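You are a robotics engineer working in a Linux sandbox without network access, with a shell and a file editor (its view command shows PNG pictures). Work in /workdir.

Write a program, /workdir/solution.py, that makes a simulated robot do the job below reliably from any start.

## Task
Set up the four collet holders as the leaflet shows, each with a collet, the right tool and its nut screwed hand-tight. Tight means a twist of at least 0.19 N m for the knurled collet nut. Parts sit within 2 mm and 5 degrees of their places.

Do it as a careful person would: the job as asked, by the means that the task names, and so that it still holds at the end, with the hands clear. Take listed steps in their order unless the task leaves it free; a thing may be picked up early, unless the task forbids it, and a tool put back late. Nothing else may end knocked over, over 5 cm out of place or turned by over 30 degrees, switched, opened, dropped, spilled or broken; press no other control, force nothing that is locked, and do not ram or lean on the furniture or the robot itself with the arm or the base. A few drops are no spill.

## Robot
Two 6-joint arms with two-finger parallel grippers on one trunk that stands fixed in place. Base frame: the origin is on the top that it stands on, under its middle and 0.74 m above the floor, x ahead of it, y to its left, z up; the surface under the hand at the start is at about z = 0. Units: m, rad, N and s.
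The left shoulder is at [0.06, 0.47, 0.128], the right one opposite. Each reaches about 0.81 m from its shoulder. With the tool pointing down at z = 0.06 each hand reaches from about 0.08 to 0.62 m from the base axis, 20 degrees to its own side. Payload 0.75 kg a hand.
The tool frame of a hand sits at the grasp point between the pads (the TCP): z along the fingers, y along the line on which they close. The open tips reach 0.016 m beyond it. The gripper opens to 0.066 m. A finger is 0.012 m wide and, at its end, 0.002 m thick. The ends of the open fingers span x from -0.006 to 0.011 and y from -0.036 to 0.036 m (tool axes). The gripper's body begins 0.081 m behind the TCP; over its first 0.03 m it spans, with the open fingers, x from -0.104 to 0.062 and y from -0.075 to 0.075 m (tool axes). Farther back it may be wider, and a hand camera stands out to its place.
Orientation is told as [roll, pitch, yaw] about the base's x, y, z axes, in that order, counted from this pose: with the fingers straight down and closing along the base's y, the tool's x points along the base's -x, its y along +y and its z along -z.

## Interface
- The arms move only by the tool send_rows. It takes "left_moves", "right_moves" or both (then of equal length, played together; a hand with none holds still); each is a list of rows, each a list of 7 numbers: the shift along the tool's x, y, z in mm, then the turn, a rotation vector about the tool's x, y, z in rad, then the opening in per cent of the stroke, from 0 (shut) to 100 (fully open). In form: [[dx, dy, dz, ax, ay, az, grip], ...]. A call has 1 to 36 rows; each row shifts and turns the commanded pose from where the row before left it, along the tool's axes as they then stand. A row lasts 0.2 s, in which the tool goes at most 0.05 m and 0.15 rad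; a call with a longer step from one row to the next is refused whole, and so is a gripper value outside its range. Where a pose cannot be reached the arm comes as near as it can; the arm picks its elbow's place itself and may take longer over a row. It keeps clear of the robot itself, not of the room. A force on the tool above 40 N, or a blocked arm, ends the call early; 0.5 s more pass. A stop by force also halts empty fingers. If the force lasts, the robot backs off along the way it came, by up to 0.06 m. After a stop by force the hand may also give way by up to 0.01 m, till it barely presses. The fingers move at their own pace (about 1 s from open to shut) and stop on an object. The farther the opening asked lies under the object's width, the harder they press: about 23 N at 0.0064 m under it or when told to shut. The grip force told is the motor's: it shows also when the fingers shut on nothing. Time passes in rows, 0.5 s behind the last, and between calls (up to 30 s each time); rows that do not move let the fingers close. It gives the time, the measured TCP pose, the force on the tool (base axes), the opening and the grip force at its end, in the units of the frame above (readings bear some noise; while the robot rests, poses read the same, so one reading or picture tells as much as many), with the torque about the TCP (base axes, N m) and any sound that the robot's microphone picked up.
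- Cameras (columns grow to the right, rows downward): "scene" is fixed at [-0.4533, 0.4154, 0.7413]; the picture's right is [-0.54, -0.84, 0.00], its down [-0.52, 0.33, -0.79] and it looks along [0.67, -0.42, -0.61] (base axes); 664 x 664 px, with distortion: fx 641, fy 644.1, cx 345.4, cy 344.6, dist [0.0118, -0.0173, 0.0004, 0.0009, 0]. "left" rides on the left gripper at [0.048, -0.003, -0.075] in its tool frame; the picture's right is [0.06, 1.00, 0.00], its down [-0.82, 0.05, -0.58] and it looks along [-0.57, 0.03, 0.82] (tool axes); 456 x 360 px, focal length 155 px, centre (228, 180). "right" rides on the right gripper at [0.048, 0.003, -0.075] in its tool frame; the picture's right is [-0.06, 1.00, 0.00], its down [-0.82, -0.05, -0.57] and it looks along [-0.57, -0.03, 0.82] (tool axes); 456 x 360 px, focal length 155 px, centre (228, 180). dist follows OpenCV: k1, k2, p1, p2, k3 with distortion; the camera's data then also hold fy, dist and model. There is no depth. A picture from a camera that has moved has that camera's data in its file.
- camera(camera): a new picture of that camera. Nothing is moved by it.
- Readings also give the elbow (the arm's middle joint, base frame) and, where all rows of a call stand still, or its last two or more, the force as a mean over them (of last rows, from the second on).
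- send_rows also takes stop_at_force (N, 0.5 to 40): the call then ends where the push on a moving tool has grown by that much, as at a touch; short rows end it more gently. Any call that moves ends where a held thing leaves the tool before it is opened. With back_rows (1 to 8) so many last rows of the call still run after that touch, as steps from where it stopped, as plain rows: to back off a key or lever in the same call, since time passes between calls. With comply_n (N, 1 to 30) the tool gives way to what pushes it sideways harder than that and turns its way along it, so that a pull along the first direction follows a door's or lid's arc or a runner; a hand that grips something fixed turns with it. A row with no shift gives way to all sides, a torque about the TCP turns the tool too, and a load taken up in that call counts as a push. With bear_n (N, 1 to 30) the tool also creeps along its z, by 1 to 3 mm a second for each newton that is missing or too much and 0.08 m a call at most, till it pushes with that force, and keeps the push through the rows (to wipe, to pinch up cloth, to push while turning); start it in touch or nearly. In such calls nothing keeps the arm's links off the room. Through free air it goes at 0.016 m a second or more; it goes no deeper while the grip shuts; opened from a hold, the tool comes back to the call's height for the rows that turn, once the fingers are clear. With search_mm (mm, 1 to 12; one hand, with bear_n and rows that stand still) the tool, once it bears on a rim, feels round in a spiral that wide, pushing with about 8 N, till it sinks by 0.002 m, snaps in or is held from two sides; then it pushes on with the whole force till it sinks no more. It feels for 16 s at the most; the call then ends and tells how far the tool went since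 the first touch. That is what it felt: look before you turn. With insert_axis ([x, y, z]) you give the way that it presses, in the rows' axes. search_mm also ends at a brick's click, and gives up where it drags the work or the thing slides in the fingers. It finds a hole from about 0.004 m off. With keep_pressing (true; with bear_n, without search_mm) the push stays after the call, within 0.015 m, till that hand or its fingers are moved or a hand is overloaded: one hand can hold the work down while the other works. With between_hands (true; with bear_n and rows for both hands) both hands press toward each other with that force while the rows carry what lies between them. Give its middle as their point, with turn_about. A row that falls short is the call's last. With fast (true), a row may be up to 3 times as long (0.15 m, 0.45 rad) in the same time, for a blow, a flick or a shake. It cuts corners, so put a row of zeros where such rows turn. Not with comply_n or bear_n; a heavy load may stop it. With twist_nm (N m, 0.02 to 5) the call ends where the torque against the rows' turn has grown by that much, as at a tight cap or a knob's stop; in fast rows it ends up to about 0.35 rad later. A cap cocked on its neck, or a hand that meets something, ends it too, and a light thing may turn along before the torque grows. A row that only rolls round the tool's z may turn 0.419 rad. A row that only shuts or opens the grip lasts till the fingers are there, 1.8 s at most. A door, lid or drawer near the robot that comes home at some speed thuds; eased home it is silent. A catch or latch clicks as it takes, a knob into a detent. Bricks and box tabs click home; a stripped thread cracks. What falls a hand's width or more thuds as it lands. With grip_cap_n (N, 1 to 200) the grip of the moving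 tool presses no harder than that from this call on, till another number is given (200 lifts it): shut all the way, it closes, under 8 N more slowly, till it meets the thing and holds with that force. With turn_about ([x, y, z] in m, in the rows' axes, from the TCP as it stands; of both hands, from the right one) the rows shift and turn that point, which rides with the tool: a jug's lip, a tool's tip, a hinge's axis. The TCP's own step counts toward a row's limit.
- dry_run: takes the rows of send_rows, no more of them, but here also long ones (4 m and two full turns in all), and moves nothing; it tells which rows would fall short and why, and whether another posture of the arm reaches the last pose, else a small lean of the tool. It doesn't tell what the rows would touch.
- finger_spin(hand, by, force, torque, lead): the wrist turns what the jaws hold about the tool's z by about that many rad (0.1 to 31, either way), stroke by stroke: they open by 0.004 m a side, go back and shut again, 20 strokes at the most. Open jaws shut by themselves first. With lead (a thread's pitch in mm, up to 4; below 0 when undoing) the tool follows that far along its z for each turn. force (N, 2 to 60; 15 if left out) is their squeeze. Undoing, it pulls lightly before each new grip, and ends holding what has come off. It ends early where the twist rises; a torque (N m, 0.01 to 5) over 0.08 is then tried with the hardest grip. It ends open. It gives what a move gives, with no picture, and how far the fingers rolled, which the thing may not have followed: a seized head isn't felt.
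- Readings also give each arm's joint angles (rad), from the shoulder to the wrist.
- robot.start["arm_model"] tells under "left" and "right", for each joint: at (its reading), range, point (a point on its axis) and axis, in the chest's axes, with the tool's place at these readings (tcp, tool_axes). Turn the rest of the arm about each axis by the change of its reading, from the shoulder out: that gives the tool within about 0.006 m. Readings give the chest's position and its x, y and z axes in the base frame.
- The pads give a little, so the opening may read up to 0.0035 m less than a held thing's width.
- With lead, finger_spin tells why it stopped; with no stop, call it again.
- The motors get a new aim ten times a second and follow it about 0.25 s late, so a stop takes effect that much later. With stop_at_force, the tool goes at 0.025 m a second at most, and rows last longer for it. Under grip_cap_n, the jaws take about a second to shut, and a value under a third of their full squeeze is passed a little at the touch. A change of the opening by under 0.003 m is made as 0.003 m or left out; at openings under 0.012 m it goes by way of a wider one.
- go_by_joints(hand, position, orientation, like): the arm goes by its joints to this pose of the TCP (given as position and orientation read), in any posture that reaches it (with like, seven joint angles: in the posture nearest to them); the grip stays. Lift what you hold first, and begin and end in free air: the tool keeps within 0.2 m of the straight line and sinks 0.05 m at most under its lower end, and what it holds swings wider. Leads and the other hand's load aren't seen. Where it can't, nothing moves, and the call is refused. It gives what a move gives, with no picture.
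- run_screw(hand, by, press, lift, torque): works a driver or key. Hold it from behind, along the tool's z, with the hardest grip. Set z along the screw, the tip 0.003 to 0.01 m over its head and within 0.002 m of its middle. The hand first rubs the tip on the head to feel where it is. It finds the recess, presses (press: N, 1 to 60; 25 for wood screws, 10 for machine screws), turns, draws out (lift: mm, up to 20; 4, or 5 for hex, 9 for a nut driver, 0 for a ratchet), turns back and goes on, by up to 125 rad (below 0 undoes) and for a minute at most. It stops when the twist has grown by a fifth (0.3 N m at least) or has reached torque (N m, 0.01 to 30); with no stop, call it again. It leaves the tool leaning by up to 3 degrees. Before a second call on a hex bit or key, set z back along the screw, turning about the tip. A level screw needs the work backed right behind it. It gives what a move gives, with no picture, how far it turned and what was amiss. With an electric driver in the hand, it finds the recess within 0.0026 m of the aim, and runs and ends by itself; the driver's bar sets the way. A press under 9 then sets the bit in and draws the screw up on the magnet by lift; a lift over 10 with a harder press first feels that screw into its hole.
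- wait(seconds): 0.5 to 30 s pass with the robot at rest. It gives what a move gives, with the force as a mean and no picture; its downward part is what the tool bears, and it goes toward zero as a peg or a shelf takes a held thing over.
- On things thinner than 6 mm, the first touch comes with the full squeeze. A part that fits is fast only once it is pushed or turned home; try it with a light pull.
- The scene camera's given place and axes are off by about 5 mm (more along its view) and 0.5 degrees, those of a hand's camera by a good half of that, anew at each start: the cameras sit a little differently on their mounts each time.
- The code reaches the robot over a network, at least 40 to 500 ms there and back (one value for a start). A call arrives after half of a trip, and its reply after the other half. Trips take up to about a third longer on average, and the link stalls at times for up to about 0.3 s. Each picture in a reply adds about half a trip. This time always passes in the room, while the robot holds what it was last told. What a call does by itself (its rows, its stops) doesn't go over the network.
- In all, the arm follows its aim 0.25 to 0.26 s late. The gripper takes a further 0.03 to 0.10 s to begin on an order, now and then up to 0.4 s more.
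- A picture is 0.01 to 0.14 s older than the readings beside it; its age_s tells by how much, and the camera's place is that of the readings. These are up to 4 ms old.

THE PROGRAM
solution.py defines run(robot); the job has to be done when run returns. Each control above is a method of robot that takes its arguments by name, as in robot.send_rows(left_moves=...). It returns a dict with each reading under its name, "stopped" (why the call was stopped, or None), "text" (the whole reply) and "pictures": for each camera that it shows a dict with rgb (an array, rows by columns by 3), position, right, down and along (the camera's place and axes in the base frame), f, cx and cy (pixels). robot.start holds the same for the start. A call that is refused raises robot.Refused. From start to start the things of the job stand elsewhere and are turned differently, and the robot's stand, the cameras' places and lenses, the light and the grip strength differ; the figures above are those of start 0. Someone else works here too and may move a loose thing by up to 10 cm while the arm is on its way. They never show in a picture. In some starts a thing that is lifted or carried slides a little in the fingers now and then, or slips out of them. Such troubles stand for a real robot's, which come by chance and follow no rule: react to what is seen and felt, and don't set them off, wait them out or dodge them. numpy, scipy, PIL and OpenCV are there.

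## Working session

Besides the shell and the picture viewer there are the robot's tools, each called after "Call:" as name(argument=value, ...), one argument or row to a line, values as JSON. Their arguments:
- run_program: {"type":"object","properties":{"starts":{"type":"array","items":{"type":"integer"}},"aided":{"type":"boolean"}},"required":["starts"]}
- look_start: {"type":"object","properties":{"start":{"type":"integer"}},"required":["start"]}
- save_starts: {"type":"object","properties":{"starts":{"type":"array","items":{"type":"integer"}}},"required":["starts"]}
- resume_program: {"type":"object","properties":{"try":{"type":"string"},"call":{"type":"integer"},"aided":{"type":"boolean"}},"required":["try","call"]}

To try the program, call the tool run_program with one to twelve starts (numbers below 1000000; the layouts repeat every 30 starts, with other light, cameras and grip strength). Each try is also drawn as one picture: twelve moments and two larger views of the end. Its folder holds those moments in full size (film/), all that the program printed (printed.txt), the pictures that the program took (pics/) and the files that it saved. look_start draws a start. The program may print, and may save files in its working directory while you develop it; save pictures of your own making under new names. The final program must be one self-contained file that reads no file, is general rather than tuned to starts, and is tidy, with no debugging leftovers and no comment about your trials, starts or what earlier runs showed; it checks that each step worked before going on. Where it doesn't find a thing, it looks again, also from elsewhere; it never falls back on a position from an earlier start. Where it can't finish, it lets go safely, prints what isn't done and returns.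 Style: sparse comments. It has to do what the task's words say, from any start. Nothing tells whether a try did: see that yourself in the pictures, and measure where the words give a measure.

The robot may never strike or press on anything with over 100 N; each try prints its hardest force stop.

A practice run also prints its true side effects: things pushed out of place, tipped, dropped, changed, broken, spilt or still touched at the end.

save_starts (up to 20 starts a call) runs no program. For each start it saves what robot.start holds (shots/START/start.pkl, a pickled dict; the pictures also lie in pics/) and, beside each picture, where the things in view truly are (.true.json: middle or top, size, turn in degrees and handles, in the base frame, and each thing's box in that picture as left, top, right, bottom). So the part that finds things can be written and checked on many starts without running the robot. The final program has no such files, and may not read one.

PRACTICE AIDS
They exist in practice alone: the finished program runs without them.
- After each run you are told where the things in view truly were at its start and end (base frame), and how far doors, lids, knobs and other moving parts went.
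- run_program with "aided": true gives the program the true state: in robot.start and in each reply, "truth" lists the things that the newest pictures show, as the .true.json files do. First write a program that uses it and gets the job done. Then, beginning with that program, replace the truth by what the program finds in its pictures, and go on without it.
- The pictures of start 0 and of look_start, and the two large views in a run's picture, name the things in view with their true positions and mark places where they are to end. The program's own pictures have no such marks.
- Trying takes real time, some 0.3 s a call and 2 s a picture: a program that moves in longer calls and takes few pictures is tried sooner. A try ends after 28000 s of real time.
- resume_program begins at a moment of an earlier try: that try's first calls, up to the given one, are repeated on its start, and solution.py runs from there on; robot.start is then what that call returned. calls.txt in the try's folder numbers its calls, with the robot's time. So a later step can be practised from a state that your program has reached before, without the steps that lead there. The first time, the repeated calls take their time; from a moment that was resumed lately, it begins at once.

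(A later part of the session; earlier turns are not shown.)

```bash
cd /workdir && cat dev/build.py dev/dbg.py && wc -l dev/*.py
```

```text
import sys,re
# usage: build.py final | build.py dev [extra files]
mode=sys.argv[1]
import glob
parts=sorted(glob.glob('/workdir/dev/p[0-9].py'))
if len(sys.argv)>2: parts=[f'/workdir/dev/p{k}.py' for k in sys.argv[2]]
s=''
for p in parts:
    for l in open(p):
        if '#DEV' in l and (mode=='final' or l.startswith('from p')): continue
        s+=l
if mode!='final':
    s+='\n\n'+open('/workdir/dev/dbg.py').read()
    for f in sys.argv[3:]: s+='\n\n'+open('/workdir/dev/'+f).read()
s=re.sub(r'\n{4,}','\n\n\n',s)
open('/workdir/solution.py','w').write(s)
compile(s,'solution.py','exec');print(len(s.splitlines()),'lines')
import pickle, json, time as _time
np.set_printoptions(suppress=True, precision=2, linewidth=220)
LOGF = open('log.txt', 'w')
PICS = []
CTX = {}
def log(*a):
    print(*a, file=LOGF); LOGF.flush()
def draw(pic, outs, f=2):
    im = cv2.resize(np.clip(pic.colour*[200,160,115],0,255)[...,::-1].astype(np.uint8)*1, None, fx=f, fy=f, interpolation=cv2.INTER_CUBIC)
    for o, fr in outs:
        uv, n = pic.trace(o, fr)
        for (a, b), k in zip(uv, o[:, 6]):
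            if k > 0 and abs(a) < 2000 and abs(b) < 2000:
                cv2.circle(im, (int(((a+.5)*f-.5)*16), int(((b+.5)*f-.5)*16)), 12, (0, 0, 255), -1, cv2.LINE_AA, 4)
    return im
def trace(tag, pic, fit):
    log('  fit', tag, 'pic', CTX.get('n'), 'score %.2f seen %d' % (fit.score, fit.seen), 'x', fit.x*1000, 'sd', fit.spread()*1000)
    pic.__dict__.setdefault('outs', []).append(fit.model(fit.x))
    cv2.imwrite('f%03d.jpg' % CTX.get('n', 0), draw(pic, pic.outs)[:480], [cv2.IMWRITE_JPEG_QUALITY, 88])
class Spy:
    def __init__(s, robot):
        s.r = robot; s.start = robot.start; s.Refused = robot.Refused; s.truth = robot.start.get('truth'); s.n = 0; CTX['robot'] = s
    def __getattr__(s, name):
        def call(**kw):
            r = getattr(s.r, name)(**kw); s.n += 1
            if r.get('truth'): s.truth = r['truth']
            if name == 'camera': CTX['n'] = s.n; s.data = r['pictures'][kw['camera']]
            elif name != 'dry_run':
                side = kw.get('hand') or ('left' if 'left_moves' in kw else 'right')
                opts = {k: v for k, v in kw.items() if 'moves' not in k}
                log('  #%d' % s.n, name, side[0], len(kw.get(side+'_moves', [])), opts or '', 't', r['time_s'], 'p', np.array(r[side+'_position'])*1000, 'F', r[side+'_ft_force'], 'w', r[side+'_gripper_width'], r[side+'_grasp_force'], r['stopped'] or '', {k: v for k, v in r.items() if not k.startswith(('left_', 'right_', 'left joints', 'right joints', 'chest', 'text', 'pictures', 'truth', 'time_s', 'stopped'))} or '')
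            return r
        return call
def truths(name):
    return [t for t in CTX['robot'].truth if name in t['name'] and (name == t['name'] or 'block' not in t['name'])]
def keep(arm, pic, tag, **kw):
    PICS.append(dict(tag=tag, n=CTX['n'], side=arm.side, rgb=CTX['robot'].data['rgb'], f=pic.f, cx=pic.centre[0]+.5, cy=pic.centre[1]+.5, width=pic.width, pose=(pic.pose.p, pic.pose.R), mount=(arm.mount.p, arm.mount.R), rack=arm.calibration.x[:3].copy(), truth=CTX['robot'].truth, **kw))
def dump(): pickle.dump(PICS, open('pics.pkl', 'wb'))
   14 dev/an1.py
   12 dev/an2.py
   19 dev/an3.py
   29 dev/an4.py
   27 dev/an5.py
   18 dev/an6.py
   22 dev/an7.py
   11 dev/an8.py
   36 dev/base.py
   17 dev/build.py
   38 dev/dbg.py
  100 dev/edge0.py
   31 dev/kin.py
   12 dev/ld.py
  388 dev/p1.py
  211 dev/p2.py
  193 dev/p3.py
   25 dev/plot.py
   42 dev/t1.py
    6 dev/t2.py
   46 dev/t3.py
    6 dev/t4.py
   34 dev/t5.py
   32 dev/x0.py
   33 dev/x1.py
   15 dev/x2.py
   30 dev/x3.py
   18 dev/x4.py
   17 dev/x5.py
 1482 total
```

```bash
cd /workdir && cat dev/p1.py
```

```text
"""Sets up the four collet holders: collets first, then tools, then nuts, as on the leaflet."""
from collections import namedtuple
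from itertools import permutations, product

import cv2
import numpy as np
from numpy.linalg import norm
from scipy.spatial.transform import Rotation

MM = 0.001
DEG = np.pi / 180
UP = np.array([0.0, 0.0, 1.0])

RACK = (0.0332, 0.160, 0.035)       # half width, half length, height
PITCH = 0.080
FLANGE_R, FLANGE_Z = 0.025, 0.0472
NOSE_R, MOUTH_R, NOSE_Z = 0.0152, 0.0126, 0.0771

COLLET_BLOCK, TOOL_BLOCK = 0.020, 0.032     # heights
BLOCK_HALF, BLOCK_HOLES = 0.050, np.array(list(product((-0.027, 0.027), (-0.027, 0.027), [0])))
LEAFLET_HALF, LEAFLET_TOP = 0.210, np.array([0.141, 0, 0.265])

# hold is the height on the part at which it is gripped, seat that of its foot in a holder.
Kind = namedtuple("Kind", "name radius height hold seat colour", defaults=[None])
COLLET = Kind("collet", 0.0125, 0.034, 0.0275, 0.055)
NUT = Kind("nut", 0.021, 0.024, 0.012, 0.068)
TOOLS = (Kind("silver spot drill", 0.006, 0.072, 0.054, 0.047, (0.75, 0.9, 1.2)),      # T1 to T4
         Kind("gold twist drill", 0.006, 0.085, 0.058, 0.047, (0.8, 0.75, 0.4)),
         Kind("brown countersink", 0.006, 0.073, 0.054, 0.047, (0.5, 0.35, 0.35)),
         Kind("black reamer", 0.006, 0.081, 0.058, 0.047, (0.3, 0.35, 0.55)))

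ANY, BRIGHTER, DARKER, WARMER, COLDER = range(5)    # how the outer side of an edge differs


# ---------------------------------------------------------------- geometry

def turn(vector):
    return cv2.Rodrigues(np.asarray(vector, float))[0]


def turn_of(matrix):
    return Rotation.from_matrix(matrix).as_rotvec()


def unit(vector):
    return vector / (norm(vector, axis=-1, keepdims=True) + 1e-12)


def cross(a, b):
    return a[..., [1, 2, 0]] * b[..., [2, 0, 1]] - a[..., [2, 0, 1]] * b[..., [1, 2, 0]]


def level(point, z=0.0):
    return np.array([point[0], point[1], z])


def heading(angle):
    return np.array([np.cos(angle), np.sin(angle), 0.0])


def bearing(vector):
    return np.arctan2(vector[1], vector[0])


def wrap(angle):
    return (angle + np.pi) % (2 * np.pi) - np.pi


class Pose:
    def __init__(self, p, R):
        self.p, self.R = np.asarray(p, float), np.asarray(R, float)

    def __matmul__(self, other):
        return Pose(self.out(other.p), self.R @ other.R)

    def out(self, points):
        return points @ self.R.T + self.p

    def into(self, points):
        return (points - self.p) @ self.R

    def inverse(self):
        return Pose(-self.p @ self.R, self.R.T)

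    def moved(self, step, pivot=None):
        """Shifted by the step's first three numbers and turned by its last three."""
        R, pivot = turn(step[3:]), self.p if pivot is None else pivot
        return Pose(pivot + R @ (self.p - pivot) + step[:3], R @ self.R)

    def shifted(self, step):
        return Pose(self.p + step, self.R)

    def step_to(self, other):
        return np.r_[other.p - self.p, turn_of(other.R @ self.R.T)]


def attitude(yaw, lean=0.0):
    """Hand axes with the camera facing along yaw and the fingers swung that way by lean."""
    return turn([0, 0, yaw]) @ turn([0, -lean, 0]) @ np.diag([-1.0, 1.0, -1.0])


def standing(x, y, yaw=0.0, z=0.0):
    return Pose([x, y, z], turn([0, 0, yaw]))


# ---------------------------------------------------------------- outlines
# An outline has a row for each sample: point (3), tangent (3), weight, contrast.
# Tangents run anticlockwise as seen, so that the outer side is on their right.

def samples(points, tangents, weight, contrast):
    out = np.empty((len(points), 8))
    out[:, :3], out[:, 3:6], out[:, 6], out[:, 7] = points, tangents, weight, contrast
    return out


def segment(a, b, count, weight=1.0, contrast=ANY):
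    a, b = np.asarray(a, float), np.asarray(b, float)
    return samples(a + (b - a) * (np.arange(count)[:, None] + 0.5) / count, unit(b - a), weight, contrast)


def ring(centre, radius, count, weight=1.0, contrast=ANY):
    angle = np.arange(count) * 2 * np.pi / count
    x, y, z = np.cos(angle), np.sin(angle), np.zeros(count)
    return samples(centre + radius * np.c_[x, y, z], np.c_[-y, x, z], weight, contrast)


def facing(outline, eye):
    """Cosine between a level outline's outer side and the way to the eye."""
    return (cross(outline[:, 3:6], UP) * unit(eye - outline[:, :3])).sum(1)


def flanks(centre, low, high, eye, count, weight=1.0, contrast=ANY):
    """Side contours of an upright cone; low and high are (radius, z)."""
    (r0, z0), (r1, z1) = low, high
    away = eye - centre
    cosine = (r0 + (r1 - r0) * (eye[2] - z0) / (z1 - z0)) / (norm(away[:2]) + 1e-9)
    spread = np.arccos(np.clip(cosine, -1, 1))
    lines = []
    for side in (1, -1):
        out = heading(bearing(away) + side * spread)
        ends = [level(centre, z0) + r0 * out, level(centre, z1) + r1 * out][::side]
        lines.append(segment(*ends, count, weight * (abs(cosine) < 0.9), contrast))
    return np.vstack(lines)


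def box_outline(half_x, half_y, height, eye, gap):
    corners = np.array([[half_x, half_y, 0], [-half_x, half_y, 0], [-half_x, -half_y, 0], [half_x, -half_y, 0]])
    lines = []
    for a, b in zip(corners, np.roll(corners, -1, 0)):
        seen = cross(b - a, UP) @ (eye - a) > 0
        count = round(norm(b - a) / gap)
        lines.append(segment(a, b, count, 0.6 * seen, WARMER))
        lines.append(segment(a + height * UP, b + height * UP, count, 1.0 - seen, WARMER))
    return np.vstack(lines)


def hide(outline, eye, posts):
    """Drops what lies behind upright cylinders, given as (centre, radius, bottom, top)."""
    points = outline[:, :3]
    sight = eye - points
    rise = np.where(abs(sight[:, 2]) < 1e-6, 1e-6, sight[:, 2])
    for centre, radius, bottom, top in posts:
        ends = np.sort(np.clip((np.array([[bottom], [top]]) - points[:, 2]) / rise, 0, 1), 0)
        offset = centre[:2] - points[:, :2]
        t = np.clip((offset * sight[:, :2]).sum(1) / ((sight[:, :2] ** 2).sum(1) + 1e-12), *ends)
        outline[(ends[1] > 0.004) & (norm(t[:, None] * sight[:, :2] - offset, axis=1) < radius), 6] = 0
    return outline


def holder_place(index):
    return np.array([0.0, (1.5 - index) * PITCH, 0.0])


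def rack_outline(eye, loads=(None,) * 4):
    """In the rack's frame; loads gives the cylinders that stand on each holder."""
    lines, posts = [box_outline(*RACK, eye, 0.006)], []
    for index, load in enumerate(loads):
        place = holder_place(index)
        lines.append(ring(place + FLANGE_Z * UP, FLANGE_R, 40, 1.0, DARKER))
        lines.append(ring(place + NOSE_Z * UP, NOSE_R, 32, 0.7, DARKER))
        lines.append(ring(place + NOSE_Z * UP, MOUTH_R, 32, 0.0 if load else 1.0, BRIGHTER))
        posts += [(place, FLANGE_R + MM, RACK[2], FLANGE_Z), (place, NOSE_R + MM, FLANGE_Z, NOSE_Z)]
        posts += [(place, *cylinder) for cylinder in load or ()]
    return hide(np.vstack(lines), eye, posts)


def block_outline(height, eye):
    radius = 0.0068 if height == TOOL_BLOCK else 0.0112
    holes = [ring(hole + height * UP, radius, 16, 0.3, BRIGHTER) for hole in BLOCK_HOLES]
    return np.vstack([box_outline(BLOCK_HALF, BLOCK_HALF, height, eye, 0.004), *holes])


def part_outline(kind, eye):
    """In a frame at the middle of the part's foot."""
    top = kind.height * UP
    if kind is COLLET:
        shoulder = ring(top - 4.5 * MM * UP, 12.4 * MM, 32, 0.5)
        shoulder[:, 6] *= facing(shoulder, eye) > -0.45
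        return np.vstack([ring(top - 2.5 * MM * UP, 6.1 * MM, 24, 1.0, BRIGHTER), shoulder])
    rim, foot = ring(top - 2 * MM * UP, 20.7 * MM, 48, 1.0, BRIGHTER), ring(MM * UP, 20.7 * MM, 48, 0.3, BRIGHTER)
    rim[:, 6] *= np.where(facing(rim, eye) < 0, 1, 0.3)
    foot[:, 6] *= facing(foot, eye) > 0.1
    return np.vstack([ring(top, 10 * MM, 28), rim, foot])


def column(radius, bottom, top, gap=0.008):
    """Points on the wall of an upright cylinder."""
    count = max(6, int(2 * np.pi * radius / gap))
    return np.vstack([ring(z * UP, radius, count)[:, :3] for z in np.linspace(bottom, top, int((top - bottom) / gap) + 2)])


def sheet(corner, across, along, gap=0.012):
    """Points on a parallelogram."""
    u, v = np.meshgrid(*(np.linspace(0, 1, int(norm(side) / gap) + 2) for side in (across, along)))
    return corner + np.outer(u, across) + np.outer(v, along)


# A finger's inner face (two corners on its far edge, one at the near tip) and its outer edge.
FINGER = np.array([[-9.3, 0, -40], [-0.6, 0, 16], [7, 0, 16], [7, 10.2, 16], [15.6, 28.3, -26]]) * MM


def finger_corners(width, side):
    return (FINGER + [0, width / 2, 0]) * [1, side, 1]


def finger_outline(width):
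    lines = []
    for side in (1, -1):
        root, far, near, edge, back = finger_corners(width, side)
        for a, b, count in (((root + 2 * far) / 3, far, 14), (far, near, 8), (edge, (edge + back) / 2, 20)):
            lines.append(segment(*[a, b][::-side], count, 1.0, BRIGHTER))
    return np.vstack(lines)


# ---------------------------------------------------------------- pictures

def lookup(image, pixels):
    flat = pixels.reshape(-1, 2).astype(np.float32)
    count = len(flat)
    flat = np.resize(flat, (count // 1024 + 1, 1024, 2))
    values = cv2.remap(image, flat, None, cv2.INTER_LINEAR)
    return values.reshape(-1, *image.shape[2:])[:count].reshape(*pixels.shape[:-1], *image.shape[2:])


class Picture:
    """A hand camera's picture, with its colours taken relative to the bench top."""

    def __init__(self, data, width):
        self.f, self.centre = data["f"], np.array([data["cx"], data["cy"]]) - 0.5
        self.width = width
        rgb = cv2.GaussianBlur(data["rgb"].astype(np.float32), (0, 0), 0.5) + 4
        wood = (rgb[..., 0] > 1.3 * rgb[..., 2]) & (rgb[..., 0] > rgb[..., 1]) & (rgb[..., 1] > 70)
        self.colour = rgb / (np.median(rgb[wood], 0) if wood.sum() > 500 else np.float32([200, 155, 110]))
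        self.light = self.colour.mean(2)
        self.cold = (self.colour[..., 2] - self.colour[..., 0]) / (self.colour[..., 2] + self.colour[..., 0])
        self.free = np.zeros(rgb.shape[:2], np.float32)
        self.free[2:-2, 2:-2] = 1
        self.pose = None

    def pixels(self, points):
        return points[..., :2] / np.maximum(points[..., 2:], 0.005) * self.f + self.centre

    def project(self, points):
        return self.pixels(self.pose.into(points))

    def on_plane(self, pixels, z):
        flat = (pixels - self.centre) / self.f
        rays = np.concatenate([flat, np.ones_like(flat[..., :1])], -1) @ self.pose.R.T
        return self.pose.p + rays * (z - self.pose.p[2]) / np.minimum(rays[..., 2:], -1e-3)

    def mask_fingers(self, mount):
        mask = np.zeros(self.free.shape, np.uint8)
        for side in (1, -1):
            root, far, near, edge, back = self.pixels(mount.into(finger_corners(self.width, side)))
            root = far + 4 * (root - far)
            tip = (near + edge) / 2 - [0, 2]
            rim = [self.centre[0] + side * 400, back[1] - 14 + side * 400 * mount.R[0, 0]]
            shape = np.array([root, far, near, tip, edge, back, back - [0, 6], rim, [rim[0], root[1]]])
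            cv2.fillPoly(mask, [np.round(shape * 16).astype(np.int32)], 1, shift=4)
        self.free[cv2.dilate(mask, np.ones((5, 5), np.uint8)) > 0] = 0

    def cover(self, points):
        """Marks what is hidden by the hull of some points, given in camera axes."""
        hull = cv2.convexHull(np.round(self.pixels(points)).astype(np.int32))
        cv2.fillConvexPoly(self.free, hull, 0)

    def sample(self, image, points):
        """The image's values at some places, and whether these are in view."""
        pixels = self.project(points)
        return lookup(image, pixels), lookup(self.free, pixels) > 0.99

    def trace(self, outline, frame):
        """Pixels and outward normals of an outline whose frame is given in camera axes."""
        points = frame.out(outline[:, :3])
        pixels = self.pixels(points)
        along = unit(self.pixels(points + 1e-4 * outline[:, 3:6] @ frame.R.T) - pixels)
        return pixels, np.c_[-along[:, 1], along[:, 0]]

    def contrast(self, pixels, normals, kind, reach):
        step = lookup(self.colour, pixels + reach * normals) - lookup(self.colour, pixels - reach * normals)
        lighter, warmer = step.sum(-1), step[..., 0] - step[..., 2]
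        right = np.choose(kind.astype(int), [1.0, lighter, -lighter, warmer, -warmer]) > 0
        return np.sqrt((step ** 2).sum(-1) / 3) * right * (lookup(self.free, pixels) > 0.99)

    def edges(self, pixels, normals, kind, window):
        """Distance along each normal to the likeliest edge, and that edge's clearness."""
        offsets = np.arange(-2.5 * window - 0.5, 2.5 * window + 0.6, 0.25)
        profile = self.contrast(pixels[:, None] + offsets[:, None] * normals[:, None], normals[:, None],
                                kind[:, None], 0.6)
        before, middle, after = profile[:, :-2], profile[:, 1:-1], profile[:, 2:]
        peaks = middle * ((middle >= before) & (middle > after) & (before > 0) & (after > 0))
        best = (np.minimum(peaks, 0.3) * np.exp(-0.5 * (offsets[1:-1] / window) ** 2)).argmax(1)
        a, b, c, peak = (values[np.arange(len(best)), best] for values in (before, middle, after, peaks))
        shift = np.clip((a - c) / (2 * (a - 2 * b + c) - 1e-9), -0.5, 0.5)
        return offsets[best + 1] + 0.25 * shift, np.clip((peak - 0.025) / 0.1, 0, 1)


class Fit:
    """Fits model(x) -> (outline, its frame in camera axes) to a picture; x starts at 0 with covariance prior."""

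    def __init__(self, picture, model, prior, tries=3, noise=1.0):
        self.picture, self.model, self.noise = picture, model, noise
        self.prior = np.diag(np.square(prior)) if np.ndim(prior) == 1 else prior
        results = [self.refine(x) for x in self.seeds(tries)]
        _, self.score, self.seen, self.x, self.information = max(results, key=lambda result: result[0])

    def linearise(self, x):
        outline, frame = self.model(x)
        pixels, normals = self.picture.trace(outline, frame)
        slopes = []
        for step in np.eye(len(x)) * 1e-5:
            other, frame = self.model(x + step)
            slopes.append((self.picture.pixels(frame.out(other[:, :3])) - pixels) * 1e5)
        keep = (outline[:, 6] > 0) & (abs(pixels - self.picture.centre) < self.picture.centre + 15).all(1)
        return outline[keep], pixels[keep], normals[keep], np.stack(slopes, -1)[keep]

    def seeds(self, count):
        """Best places on a grid over the three directions in which the outline is least certain."""
        start = np.zeros(len(self.prior))
        outline, pixels, normals, slopes = self.linearise(start)
        if len(outline) < 8:
            return [start]
        root = np.linalg.cholesky(self.prior)
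        across = np.einsum("ni,nij->nj", normals, slopes) @ root
        _, spans, modes = np.linalg.svd(across / np.sqrt(len(across)), full_matrices=False)
        spans, modes = spans[:3], modes[:3]
        gap = max(0.8, (np.prod(np.maximum(5.5 * spans, 1)) / 3000) ** (1 / len(spans)))
        axes = [np.arange(-n, n + 1) * gap / max(span, 1e-9) for span in spans for n in [int(2.8 * span / gap)]]
        grid = np.stack(np.meshgrid(*axes), -1).reshape(-1, len(axes))
        grid = grid[norm(grid, axis=1) < 3.3]
        places = grid @ modes @ root.T
        some = slice(None, None, len(outline) // 160 + 1)
        moved = pixels[some] + np.einsum("nij,kj->kni", slopes[some], places)
        strength = self.picture.contrast(moved, normals[some], outline[some, 7], max(1.0, 0.7 * gap))
        score = np.minimum(strength, 0.3) @ outline[some, 6] * (1 - 0.01 * (grid ** 2).sum(1))
        chosen = []
        while len(chosen) < count and score.max() > 0:
            best = score.argmax()
            chosen.append(places[best])
            score[norm((grid - grid[best]) * spans, axis=1) < 1.9 * gap] = 0
        return chosen or [start]

    def refine(self, x):
        stiffness = np.linalg.inv(self.prior)
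        for window in (2.2, 1.8, 1.4, 1.1, 0.9, 0.8):
            outline, pixels, normals, slopes = self.linearise(x)
            if len(outline) < 8:
                return -np.inf, 0.0, 0.0, x, 0 * stiffness
            miss, clear = self.picture.edges(pixels, normals, outline[:, 7], window)
            across = np.einsum("ni,nij->nj", normals, slopes)
            step = np.zeros(len(x))
            for _ in range(3):
                weight = outline[:, 6] * clear / (1 + ((miss - across @ step) / (0.7 * window)) ** 2)
                information = across.T @ (across * weight[:, None]) / self.noise ** 2
                step = np.linalg.solve(information + stiffness,
                                       across.T @ (weight * miss) / self.noise ** 2 - stiffness @ x)
            x = x + step
        seen = outline[:, 6] @ (lookup(self.picture.free, pixels) > 0.99)
        support = outline[:, 6] @ (clear * np.exp(-0.5 * ((miss - across @ step) / 0.7) ** 2))
        return support - 0.5 * x @ stiffness @ x, support / (seen + 1e-9), seen, x, information

    def spread(self):
        return np.sqrt(np.diag(np.linalg.inv(self.information + np.linalg.inv(self.prior))))


def given_pose(data):
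    axes = np.c_[data["right"], data["down"], data["along"]]
    return Pose(data["position"], Rotation.from_matrix(axes).as_matrix())
```

```bash
cd /workdir && cat dev/p2.py
```

```text
from p1 import *  #DEV


# ---------------------------------------------------------------- calibration

JOINTS = [0, 1, 3, 4, 5, 6]
# Expected errors of an arm: joint zeros, foot, link lengths, hand's offset and turn, what is left at one place.
ARM_ERRORS = np.r_[np.array([1, 1.5, 1.5, 3, 3, 3]) * DEG, [6 * MM] * 3, [3 * MM] * 2, [2 * MM] * 3, [0.5 * DEG] * 3,
                   [1 * MM] * 3, [0.25 * DEG] * 3]


def skew(v):
    return np.array([[0, -v[2], v[1]], [v[2], 0, -v[0]], [-v[1], v[0], 0]])


class Chain:
    """An arm's kinematics, as read or with given errors."""

    def __init__(self, start, side):
        model, chest = start["arm_model"][side], np.array(start["chest position"])
        self.zero = np.array(model["at"])[JOINTS]
        self.range = np.array(model["range"])[JOINTS]
        self.points = np.array(model["point"])[JOINTS] + chest
        self.axes = unit(np.array(model["axis"], float)[JOINTS])
        self.tool = Pose(model["tcp"] + chest, Rotation.from_matrix(np.transpose(model["tool_axes"])).as_matrix())

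    def forward(self, q, error=np.zeros(len(ARM_ERRORS))):
        """The hand's pose, its slopes by the errors (the first six are also those by the joints), and the joints."""
        link, points, axes = Pose(np.zeros(3), np.eye(3)), np.empty((6, 3)), np.empty((6, 3))
        for i, angle in enumerate(q + error[:6] - self.zero):
            points[i], axes[i] = link.out(self.points[i]), link.R @ self.axes[i]
            R = turn(self.axes[i] * angle)
            link = link @ Pose(self.points[i] - R @ self.points[i], R)
        hand = link @ self.tool
        slopes = np.zeros((6, len(error)))
        slopes[:, :6] = np.c_[cross(axes, hand.p - points), axes].T
        slopes[:3, 6:9] = np.eye(3)
        slopes[:3, 9:11] = unit(points[[2, 4]] - points[[1, 2]]).T
        slopes[:3, 11:14] = slopes[3:, 14:17] = hand.R
        slopes[:, 17:] = np.eye(6)
        return hand.moved(slopes[:, 6:] @ error[6:]), slopes, points

    def inverse(self, goal, q, error=np.zeros(len(ARM_ERRORS))):
        """Joint angles for a pose, or None where it is out of reach."""
        for _ in range(25):
            hand, slopes, _ = self.forward(q, error)
            miss, J = hand.step_to(goal), slopes[:, :6]
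            if abs(miss).max() < 2e-6:
                return q
            step = np.linalg.solve(J.T @ J + 1e-6 * np.eye(6), J.T @ miss)
            q = q + step * min(1, 0.5 / abs(step).max())
        return None


class Calibration:
    """Kalman filter over the rack's place and both arms' errors, fed by sightings of the rack."""

    def __init__(self):
        count = len(ARM_ERRORS)
        self.parts = {"left": slice(3, 3 + count), "right": slice(3 + count, 3 + 2 * count)}
        self.x = np.r_[0.3, np.zeros(2 + 2 * count)]
        self.P = np.diag(np.r_[0.3, 0.3, 1.0, ARM_ERRORS, ARM_ERRORS] ** 2)
        self.seen_from = {}

    def rack(self):
        return standing(*self.x[:3])

    def error(self, side):
        return self.x[self.parts[side]]

    def wander(self, side, hand):
        """Forgets the part of the error that belongs to the place of the last sighting."""
        step = self.seen_from.get(side, hand).step_to(hand)
        kept = np.exp(-0.02 - norm(step[:3]) / 0.15 - norm(step[3:]))
        local = np.arange(-6, 0) + self.parts[side].stop
        self.x[local] *= kept
        self.P[local] *= kept
        self.P[:, local] *= kept
        self.P[local, local] += (1 - kept ** 2) * ARM_ERRORS[-6:] ** 2
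        self.seen_from[side] = hand

    def sight(self, side, hand, slopes):
        """How the rack seems to shift and turn, seen from the hand, with each state."""
        lever = np.eye(6)
        lever[:3, 3:] = skew(hand.p - self.rack().p)
        H = np.zeros((6, len(self.x)))
        H[[0, 1, 5], [0, 1, 2]] = 1
        H[:, self.parts[side]] = -lever @ slopes
        return H

    def update(self, H, surprise, noise):
        gain = np.linalg.solve(H @ self.P @ H.T + noise, H @ self.P).T
        self.x = self.x + gain @ surprise
        rest = np.eye(len(self.x)) - gain @ H
        self.P = rest @ self.P @ rest.T + gain @ noise @ gain.T


# ---------------------------------------------------------------- finding things

def lattice(centre, half, gap):
    """A level square of points; rows run along x, columns along y."""
    steps = np.arange(-round(half / gap), round(half / gap) + 1) * gap
    return centre + np.stack(np.broadcast_arrays(steps[:, None], steps, 0), -1)


def mosaic(pictures, feature, points):
    """A feature's mean over the pictures that show each point, else 0."""
    total, count = 0, 1e-3
    for picture in pictures:
        values, seen = picture.sample(feature(picture).astype(np.float32), points)
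        weight = seen * unit(picture.pose.p - points)[..., 2] ** 3
        total, count = total + values * weight, count + weight
    return total / count


def match(image, template):
    return cv2.filter2D(image.astype(np.float32), -1, template.astype(np.float32), borderType=cv2.BORDER_CONSTANT)


def best_match(points, layers, templates, half, yaws):
    """Score and frame where templates(x, y), one for each layer, agree best with the layers."""
    cells = lattice(np.zeros(3), half, points[1, 0, 0] - points[0, 0, 0])
    best = (-np.inf, None)
    for yaw in yaws:
        patterns = templates(*(cells @ turn([0, 0, yaw]))[..., :2].transpose(2, 0, 1))
        score = sum(map(match, layers, patterns)) / sum(abs(pattern).sum() for pattern in patterns)
        if score.max() > best[0]:
            best = (score.max(), standing(*points.reshape(-1, 3)[score.argmax(), :2], yaw))
    return best


def steel(picture):
    return (picture.cold > 0.12) & (picture.cold < 0.5)


def guess_rack(picture):
    """The likeliest frame of the rack: a grey-blue bar with four bright holders on it."""
    def templates(x, y):
        inside = (abs(x) < RACK[0]) & (abs(y) < RACK[1])
        around = (abs(x) < RACK[0] + 0.025) & (abs(y) < RACK[1] + 0.025) & ~inside
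        holders = np.hypot(x, abs(abs(y) - PITCH) - PITCH / 2) < 0.022
        return inside - 0.7 * around, 2.0 * holders - 0.8 * inside

    points = lattice([0.3, 0, RACK[2]], 0.38, 0.004)
    bar = mosaic([picture], lambda view: steel(view) * 2 - 1, points)
    shine = mosaic([picture], lambda view: steel(view) * np.clip(4 * view.light - 3, -1, 1), points + 0.02 * UP)
    return best_match(points, (bar, shine), templates, 0.2, np.arange(-45, 46, 3) * DEG)[1]


def guess_leaflet(pictures):
    """The frame of the leaflet's lower edge, where white paper meets the bench; x points behind it."""
    def templates(x, y):
        paper = (x > 0) & (x < 0.02) & (abs(y) < LEAFLET_HALF)
        bench = (abs(x + 0.005) < 0.015) & (abs(y) < LEAFLET_HALF + 0.04) & ~paper
        return [paper - 0.7 * bench]

    def white(view):
        return steel(view) * np.clip(4 * view.light - 3, 0, 1) * 2 - 1

    points = lattice([0.35, 0, 0], 0.5, 0.005)
    score, frame = best_match(points, [mosaic(pictures, white, points)], templates, 0.26, np.arange(-50, 51, 2) * DEG)
    return frame if score > 0.4 else None


def guess_blocks(pictures):
    """Frames of the blue squares."""
    def templates(x, y):
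        reach = np.maximum(abs(x), abs(y))
        return [1.5 * (reach < BLOCK_HALF) - 0.5 * (reach < BLOCK_HALF + 0.02)]

    points = lattice([0.25, 0, 0.026], 0.6, 0.004)
    blue, found = mosaic(pictures, lambda view: (view.cold > 0.47) * 2 - 1, points), []
    for _ in range(2):
        score, frame = best_match(points, [blue], templates, 0.1, np.arange(-45, 45, 5) * DEG)
        if score > 0.3:
            found.append(frame)
            blue[norm(points - frame.p, axis=-1) < 0.085] = -1
    return found


def tip_colour(pictures, hole):
    """Mean colour of what stands in a hole of the tool block, and the share of it that is not blue."""
    points = hole + column(0.003, 0.062, 0.074, 0.003)
    colours = []
    for picture in pictures:
        colour, seen = picture.sample(picture.colour, points)
        if seen.all() and unit(picture.pose.p - hole)[2] > 0.8:
            colours.append(colour)
    return np.vstack(colours) if colours else np.zeros((0, 3))


def spots(picture, kind, z):
    """Places on a level where a round thing as large as the kind stands out, with their strengths."""
    gap = 0.002
    points = lattice(level(picture.pose.p, z), min(0.32, 1.3 * picture.pose.p[2]), gap)
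    if kind is NUT:
        feature = np.clip((0.75 - picture.light) / 0.25, 0, 1) * (picture.cold < 0.45)
    else:
        feature = np.clip(np.minimum(picture.cold - 0.02, 0.5 - picture.cold) / 0.1, 0, 1)
    values, seen = picture.sample(feature.astype(np.float32), points)
    values = np.where(seen, values, 0.5)
    cells = lattice(np.zeros(3), kind.radius + 0.018, gap)
    reach = norm(cells, axis=-1)
    core = (reach < 0.9 * kind.radius) & (reach > 0.45 * kind.radius)
    belt = (reach > kind.radius + 0.007) & (reach < kind.radius + 0.017)
    sector = np.round(np.arctan2(cells[..., 0], cells[..., 1]) / (np.pi / 4)) % 8
    around = np.sort([match(values, part / part.sum()) for part in (belt & (sector == k) for k in range(8))], 0)
    strength = match(values * seen, core / core.sum()) - around[3:6].mean(0) - 0.2 * around[6:].mean(0)
    peaks = (strength > 0.25) & (strength == cv2.dilate(strength, np.ones((13, 13), np.uint8)))
    peaks[:16] = peaks[-16:] = peaks[:, :16] = peaks[:, -16:] = False
    return zip(points[peaks], strength[peaks])
```

```bash
cd /workdir && cat dev/p3.py
```

```text
from p2 import *  #DEV


# ---------------------------------------------------------------- arms

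STROKE, TIP = 0.066, 0.016
PAD = np.array([2.5, 0, 9]) * MM                    # where parts are held, in the hand's frame
PLAY = np.array([2.5, 11, 4.5, 2, 2, 2]) * 0.001    # half of each joint's dead band
REACH, WRIST = 0.592, 0.200


class Trouble(Exception):
    """A step did not work."""


def straight(a, b, gap=0.03):
    step = a.step_to(b)
    count = int(max(norm(step[:3]) / gap, norm(step[3:]) / 0.1)) + 1
    return [a.moved(step * (k + 1) / count) for k in range(count)]


def hand_gap(hand, opening, points):
    """Room between the hand and some points or the bench; the fingers' share counts double."""
    def box(*spans):
        return np.sqrt(sum(np.maximum(np.maximum(low - v, v - high), 0) ** 2 for v, low, high in spans)).min()

    x, y, z = hand.into(points).T
    y, depth = abs(y), np.clip(TIP - z, 0, 0.097)
    fingers = box((x, -MM - 0.16 * depth, 7 * MM + 0.3 * depth), (z, -0.081, TIP),
                  (y, opening / 2, opening / 2 + np.minimum(3 * MM + 0.55 * depth, 0.042)))
    body = box((x, -0.104, 0.062), (y, 0, 0.075), (z, -0.22, -0.081))
    camera = box((x, 0.03, 0.066), (y, 0, 0.025), (z, -0.1, -0.07))
    bench = hand.out(np.array(list(product((-0.104, 0.066), (-0.075, 0.075), [-0.075]))))[:, 2].min()
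    return min(2 * fingers, body, camera, bench)


class Arm:
    """Moves one hand to true poses, allowing for the arm's errors and the play in its joints."""

    def __init__(self, robot, side, calibration):
        self.robot, self.side, self.calibration = robot, side, calibration
        self.sign = 1 if side == "left" else -1
        self.chain = Chain(robot.start, side)
        self.shoulder = self.chain.points[1]
        self.note(robot.start)
        self.aim, self.slack, self.opening = self.q, np.zeros(6), self.width
        self.given_mount = self.chain.forward(self.q)[0].inverse() @ given_pose(robot.start["pictures"][side])
        self.mount, self.mount_fits = self.given_mount, []
        self.part = self.held = None

    def note(self, reply):
        self.q = np.array(reply[self.side + "_joint angles"])[JOINTS]
        self.width = reply[self.side + "_gripper_width"]
        self.twist = -reply[self.side + "_wrist_torque"][2]

    @property
    def pose(self):
        return self.chain.forward(self.q, self.calibration.error(self.side))[0]

    def polar(self, hand):
        """A pose as bearing and distance from the shoulder, height, and yaw from that bearing, roll and pitch."""
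        out = hand.p - self.shoulder
        yaw, roll, pitch = Rotation.from_matrix(hand.R @ attitude(0)).as_euler("ZXY")
        return np.array([bearing(out), norm(out[:2]), hand.p[2], wrap(yaw - bearing(out)), roll, pitch])

    def from_polar(self, angle, distance, z, yaw, roll, pitch):
        R = turn([0, 0, angle + yaw]) @ turn([roll, 0, 0]) @ attitude(0, -pitch)
        return Pose(level(self.shoulder, z) + distance * heading(angle), R)

    def headroom(self, hand):
        """How far the hand could rise from a pose before the arm is stretched out."""
        wrist = hand.p - WRIST * hand.R[:, 2] - self.shoulder
        spare = REACH ** 2 - wrist[0] ** 2 - wrist[1] ** 2
        return np.sqrt(spare) - wrist[2] if spare > 0 else -1.0

    def joints_along(self, poses):
        path, q = [], self.q
        for pose in poses:
            q = self.chain.inverse(pose, q, self.calibration.error(self.side))
            if q is None or (q < self.chain.range[:, 0] + 0.03).any() or (q > self.chain.range[:, 1] - 0.03).any():
                return None
            path.append(q)
        return path

    def commands(self, path):
        """Joint commands for a path, each with the side of the dead band that it leans on."""
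        sag, slack, commands = self.aim - self.q - self.slack, self.slack, []
        for before, q in zip([self.q] + path, path):
            slack = np.clip(slack + 6 * (q - before), -PLAY, PLAY)
            commands.append((q + sag + slack, slack))
        return commands

    def rows(self, aims):
        hands = [self.chain.forward(aim)[0] for aim in [self.aim] + aims]
        steps = [a.inverse() @ b for a, b in zip(hands, hands[1:])]
        grip = min(100.0, 100 * self.opening / STROKE)
        return [[*(step.p / MM).tolist(), *turn_of(step.R).tolist(), grip] for step in steps]

    def can_follow(self, poses):
        path = self.joints_along(poses)
        if path is None:
            return False
        aims = [aim for aim, _ in self.commands(path)][::-(len(path) // 30 + 1)][::-1]
        try:
            return "every row is in reach" in self.robot.dry_run(**{self.side + "_moves": self.rows(aims)})
        except self.robot.Refused:
            return False

    def play(self, commands):
        for first in range(0, len(commands), 36):
            some = commands[first:first + 36]
            reply = self.robot.send_rows(**{self.side + "_moves": self.rows([aim for aim, _ in some])})
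            self.note(reply)
            self.aim, self.slack = some[-1]
            lag = self.chain.forward(self.q)[0].step_to(self.chain.forward(self.aim)[0])
            if reply["stopped"] or norm(lag[:3]) > 0.04 or norm(lag[3:]) > 0.15:
                self.aim, self.slack = self.q, np.zeros(6)
                raise Trouble(reply["stopped"] or "the arm fell short")

    def follow(self, poses):
        path = self.joints_along(poses)
        if path is None:
            raise Trouble("a pose is out of reach")
        self.play(self.commands(path))
        if self.part and self.width < self.part.kind.radius:
            raise Trouble(f"the {self.part.kind.name} slipped out")

    def move(self, goal, gap=0.02):
        self.follow(straight(self.pose, goal, gap))

    def settle(self, goal, within=0.8 * MM, tries=5):
        for _ in range(tries):
            miss = self.pose.step_to(goal)
            if norm(miss[:3] * [1, 1, 0.4]) < within and norm(miss[3:]) < 15 * within:
                break
            self.move(goal)

    def grip(self, opening):
        self.opening = opening
        self.play([(self.aim, self.slack)])

    def look(self):
        picture = Picture(self.robot.camera(camera=self.side)["pictures"][self.side], self.width)
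        if self.width > 0.06 and len(self.mount_fits) < 5:
            fit = Fit(picture, lambda x: (finger_outline(self.width), self.given_mount.moved(x).inverse()),
                      [2 * MM] * 3 + [0.25 * DEG] * 3, noise=0.5)
            if fit.score > 0.6:
                self.mount_fits.append(fit.x)
                self.mount = self.given_mount.moved(np.median(self.mount_fits, 0))
        picture.mask_fingers(self.mount)
        picture.arm, picture.q = self, self.q
        self.calibration.wander(self.side, self.pose)
        self.place(picture)
        keep(self, picture)  #DEV
        return picture

    def place(self, picture):
        """Gives a picture its pose by the present calibration; returns how that shifts the rack in it."""
        hand, slopes, _ = self.chain.forward(picture.q, self.calibration.error(self.side))
        picture.pose = hand @ self.mount
        return self.calibration.sight(self.side, hand, slopes)

    def sight_rack(self, picture, loads, tries=3):
        """Improves the calibration from the rack in a picture; tells whether it was seen well."""
        H = self.place(picture)
        rack, camera, prior = self.calibration.rack(), picture.pose.inverse(), H @ self.calibration.P @ H.T

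        def model(x):
            frame = camera @ rack.moved(x)
            return rack_outline(frame.inverse().p, loads), frame

        fit = Fit(picture, model, prior, tries)
        trace("rack", picture, fit)  #DEV
        if fit.score < 0.4 or fit.seen < 50:
            return False
        spread = np.linalg.inv(fit.information + np.eye(6))
        self.calibration.update(H, fit.x + spread @ np.linalg.solve(prior, fit.x), 4 * spread)
        self.place(picture)
        return True

    def find_rack(self, picture, loads):
        state, guess = self.calibration, guess_rack(picture)
        kept, yaw = (state.x.copy(), state.P.copy()), bearing(guess.R[:, 0])
        if state.P[0, 0] > 0.05 ** 2:
            state.x[:3] = guess.p[0], guess.p[1], yaw
        across = np.zeros((3, 6))
        across[:2, :3], across[2, 5] = np.linalg.svd([guess.p - picture.pose.p])[2][1:], 1
        state.update(across @ self.place(picture), across @ state.rack().step_to(guess),
                     np.diag([0.008, 0.008, 2.5 * DEG]) ** 2)
        if self.sight_rack(picture, loads, tries=8):
            return True
        state.x, state.P = kept
        return False
```

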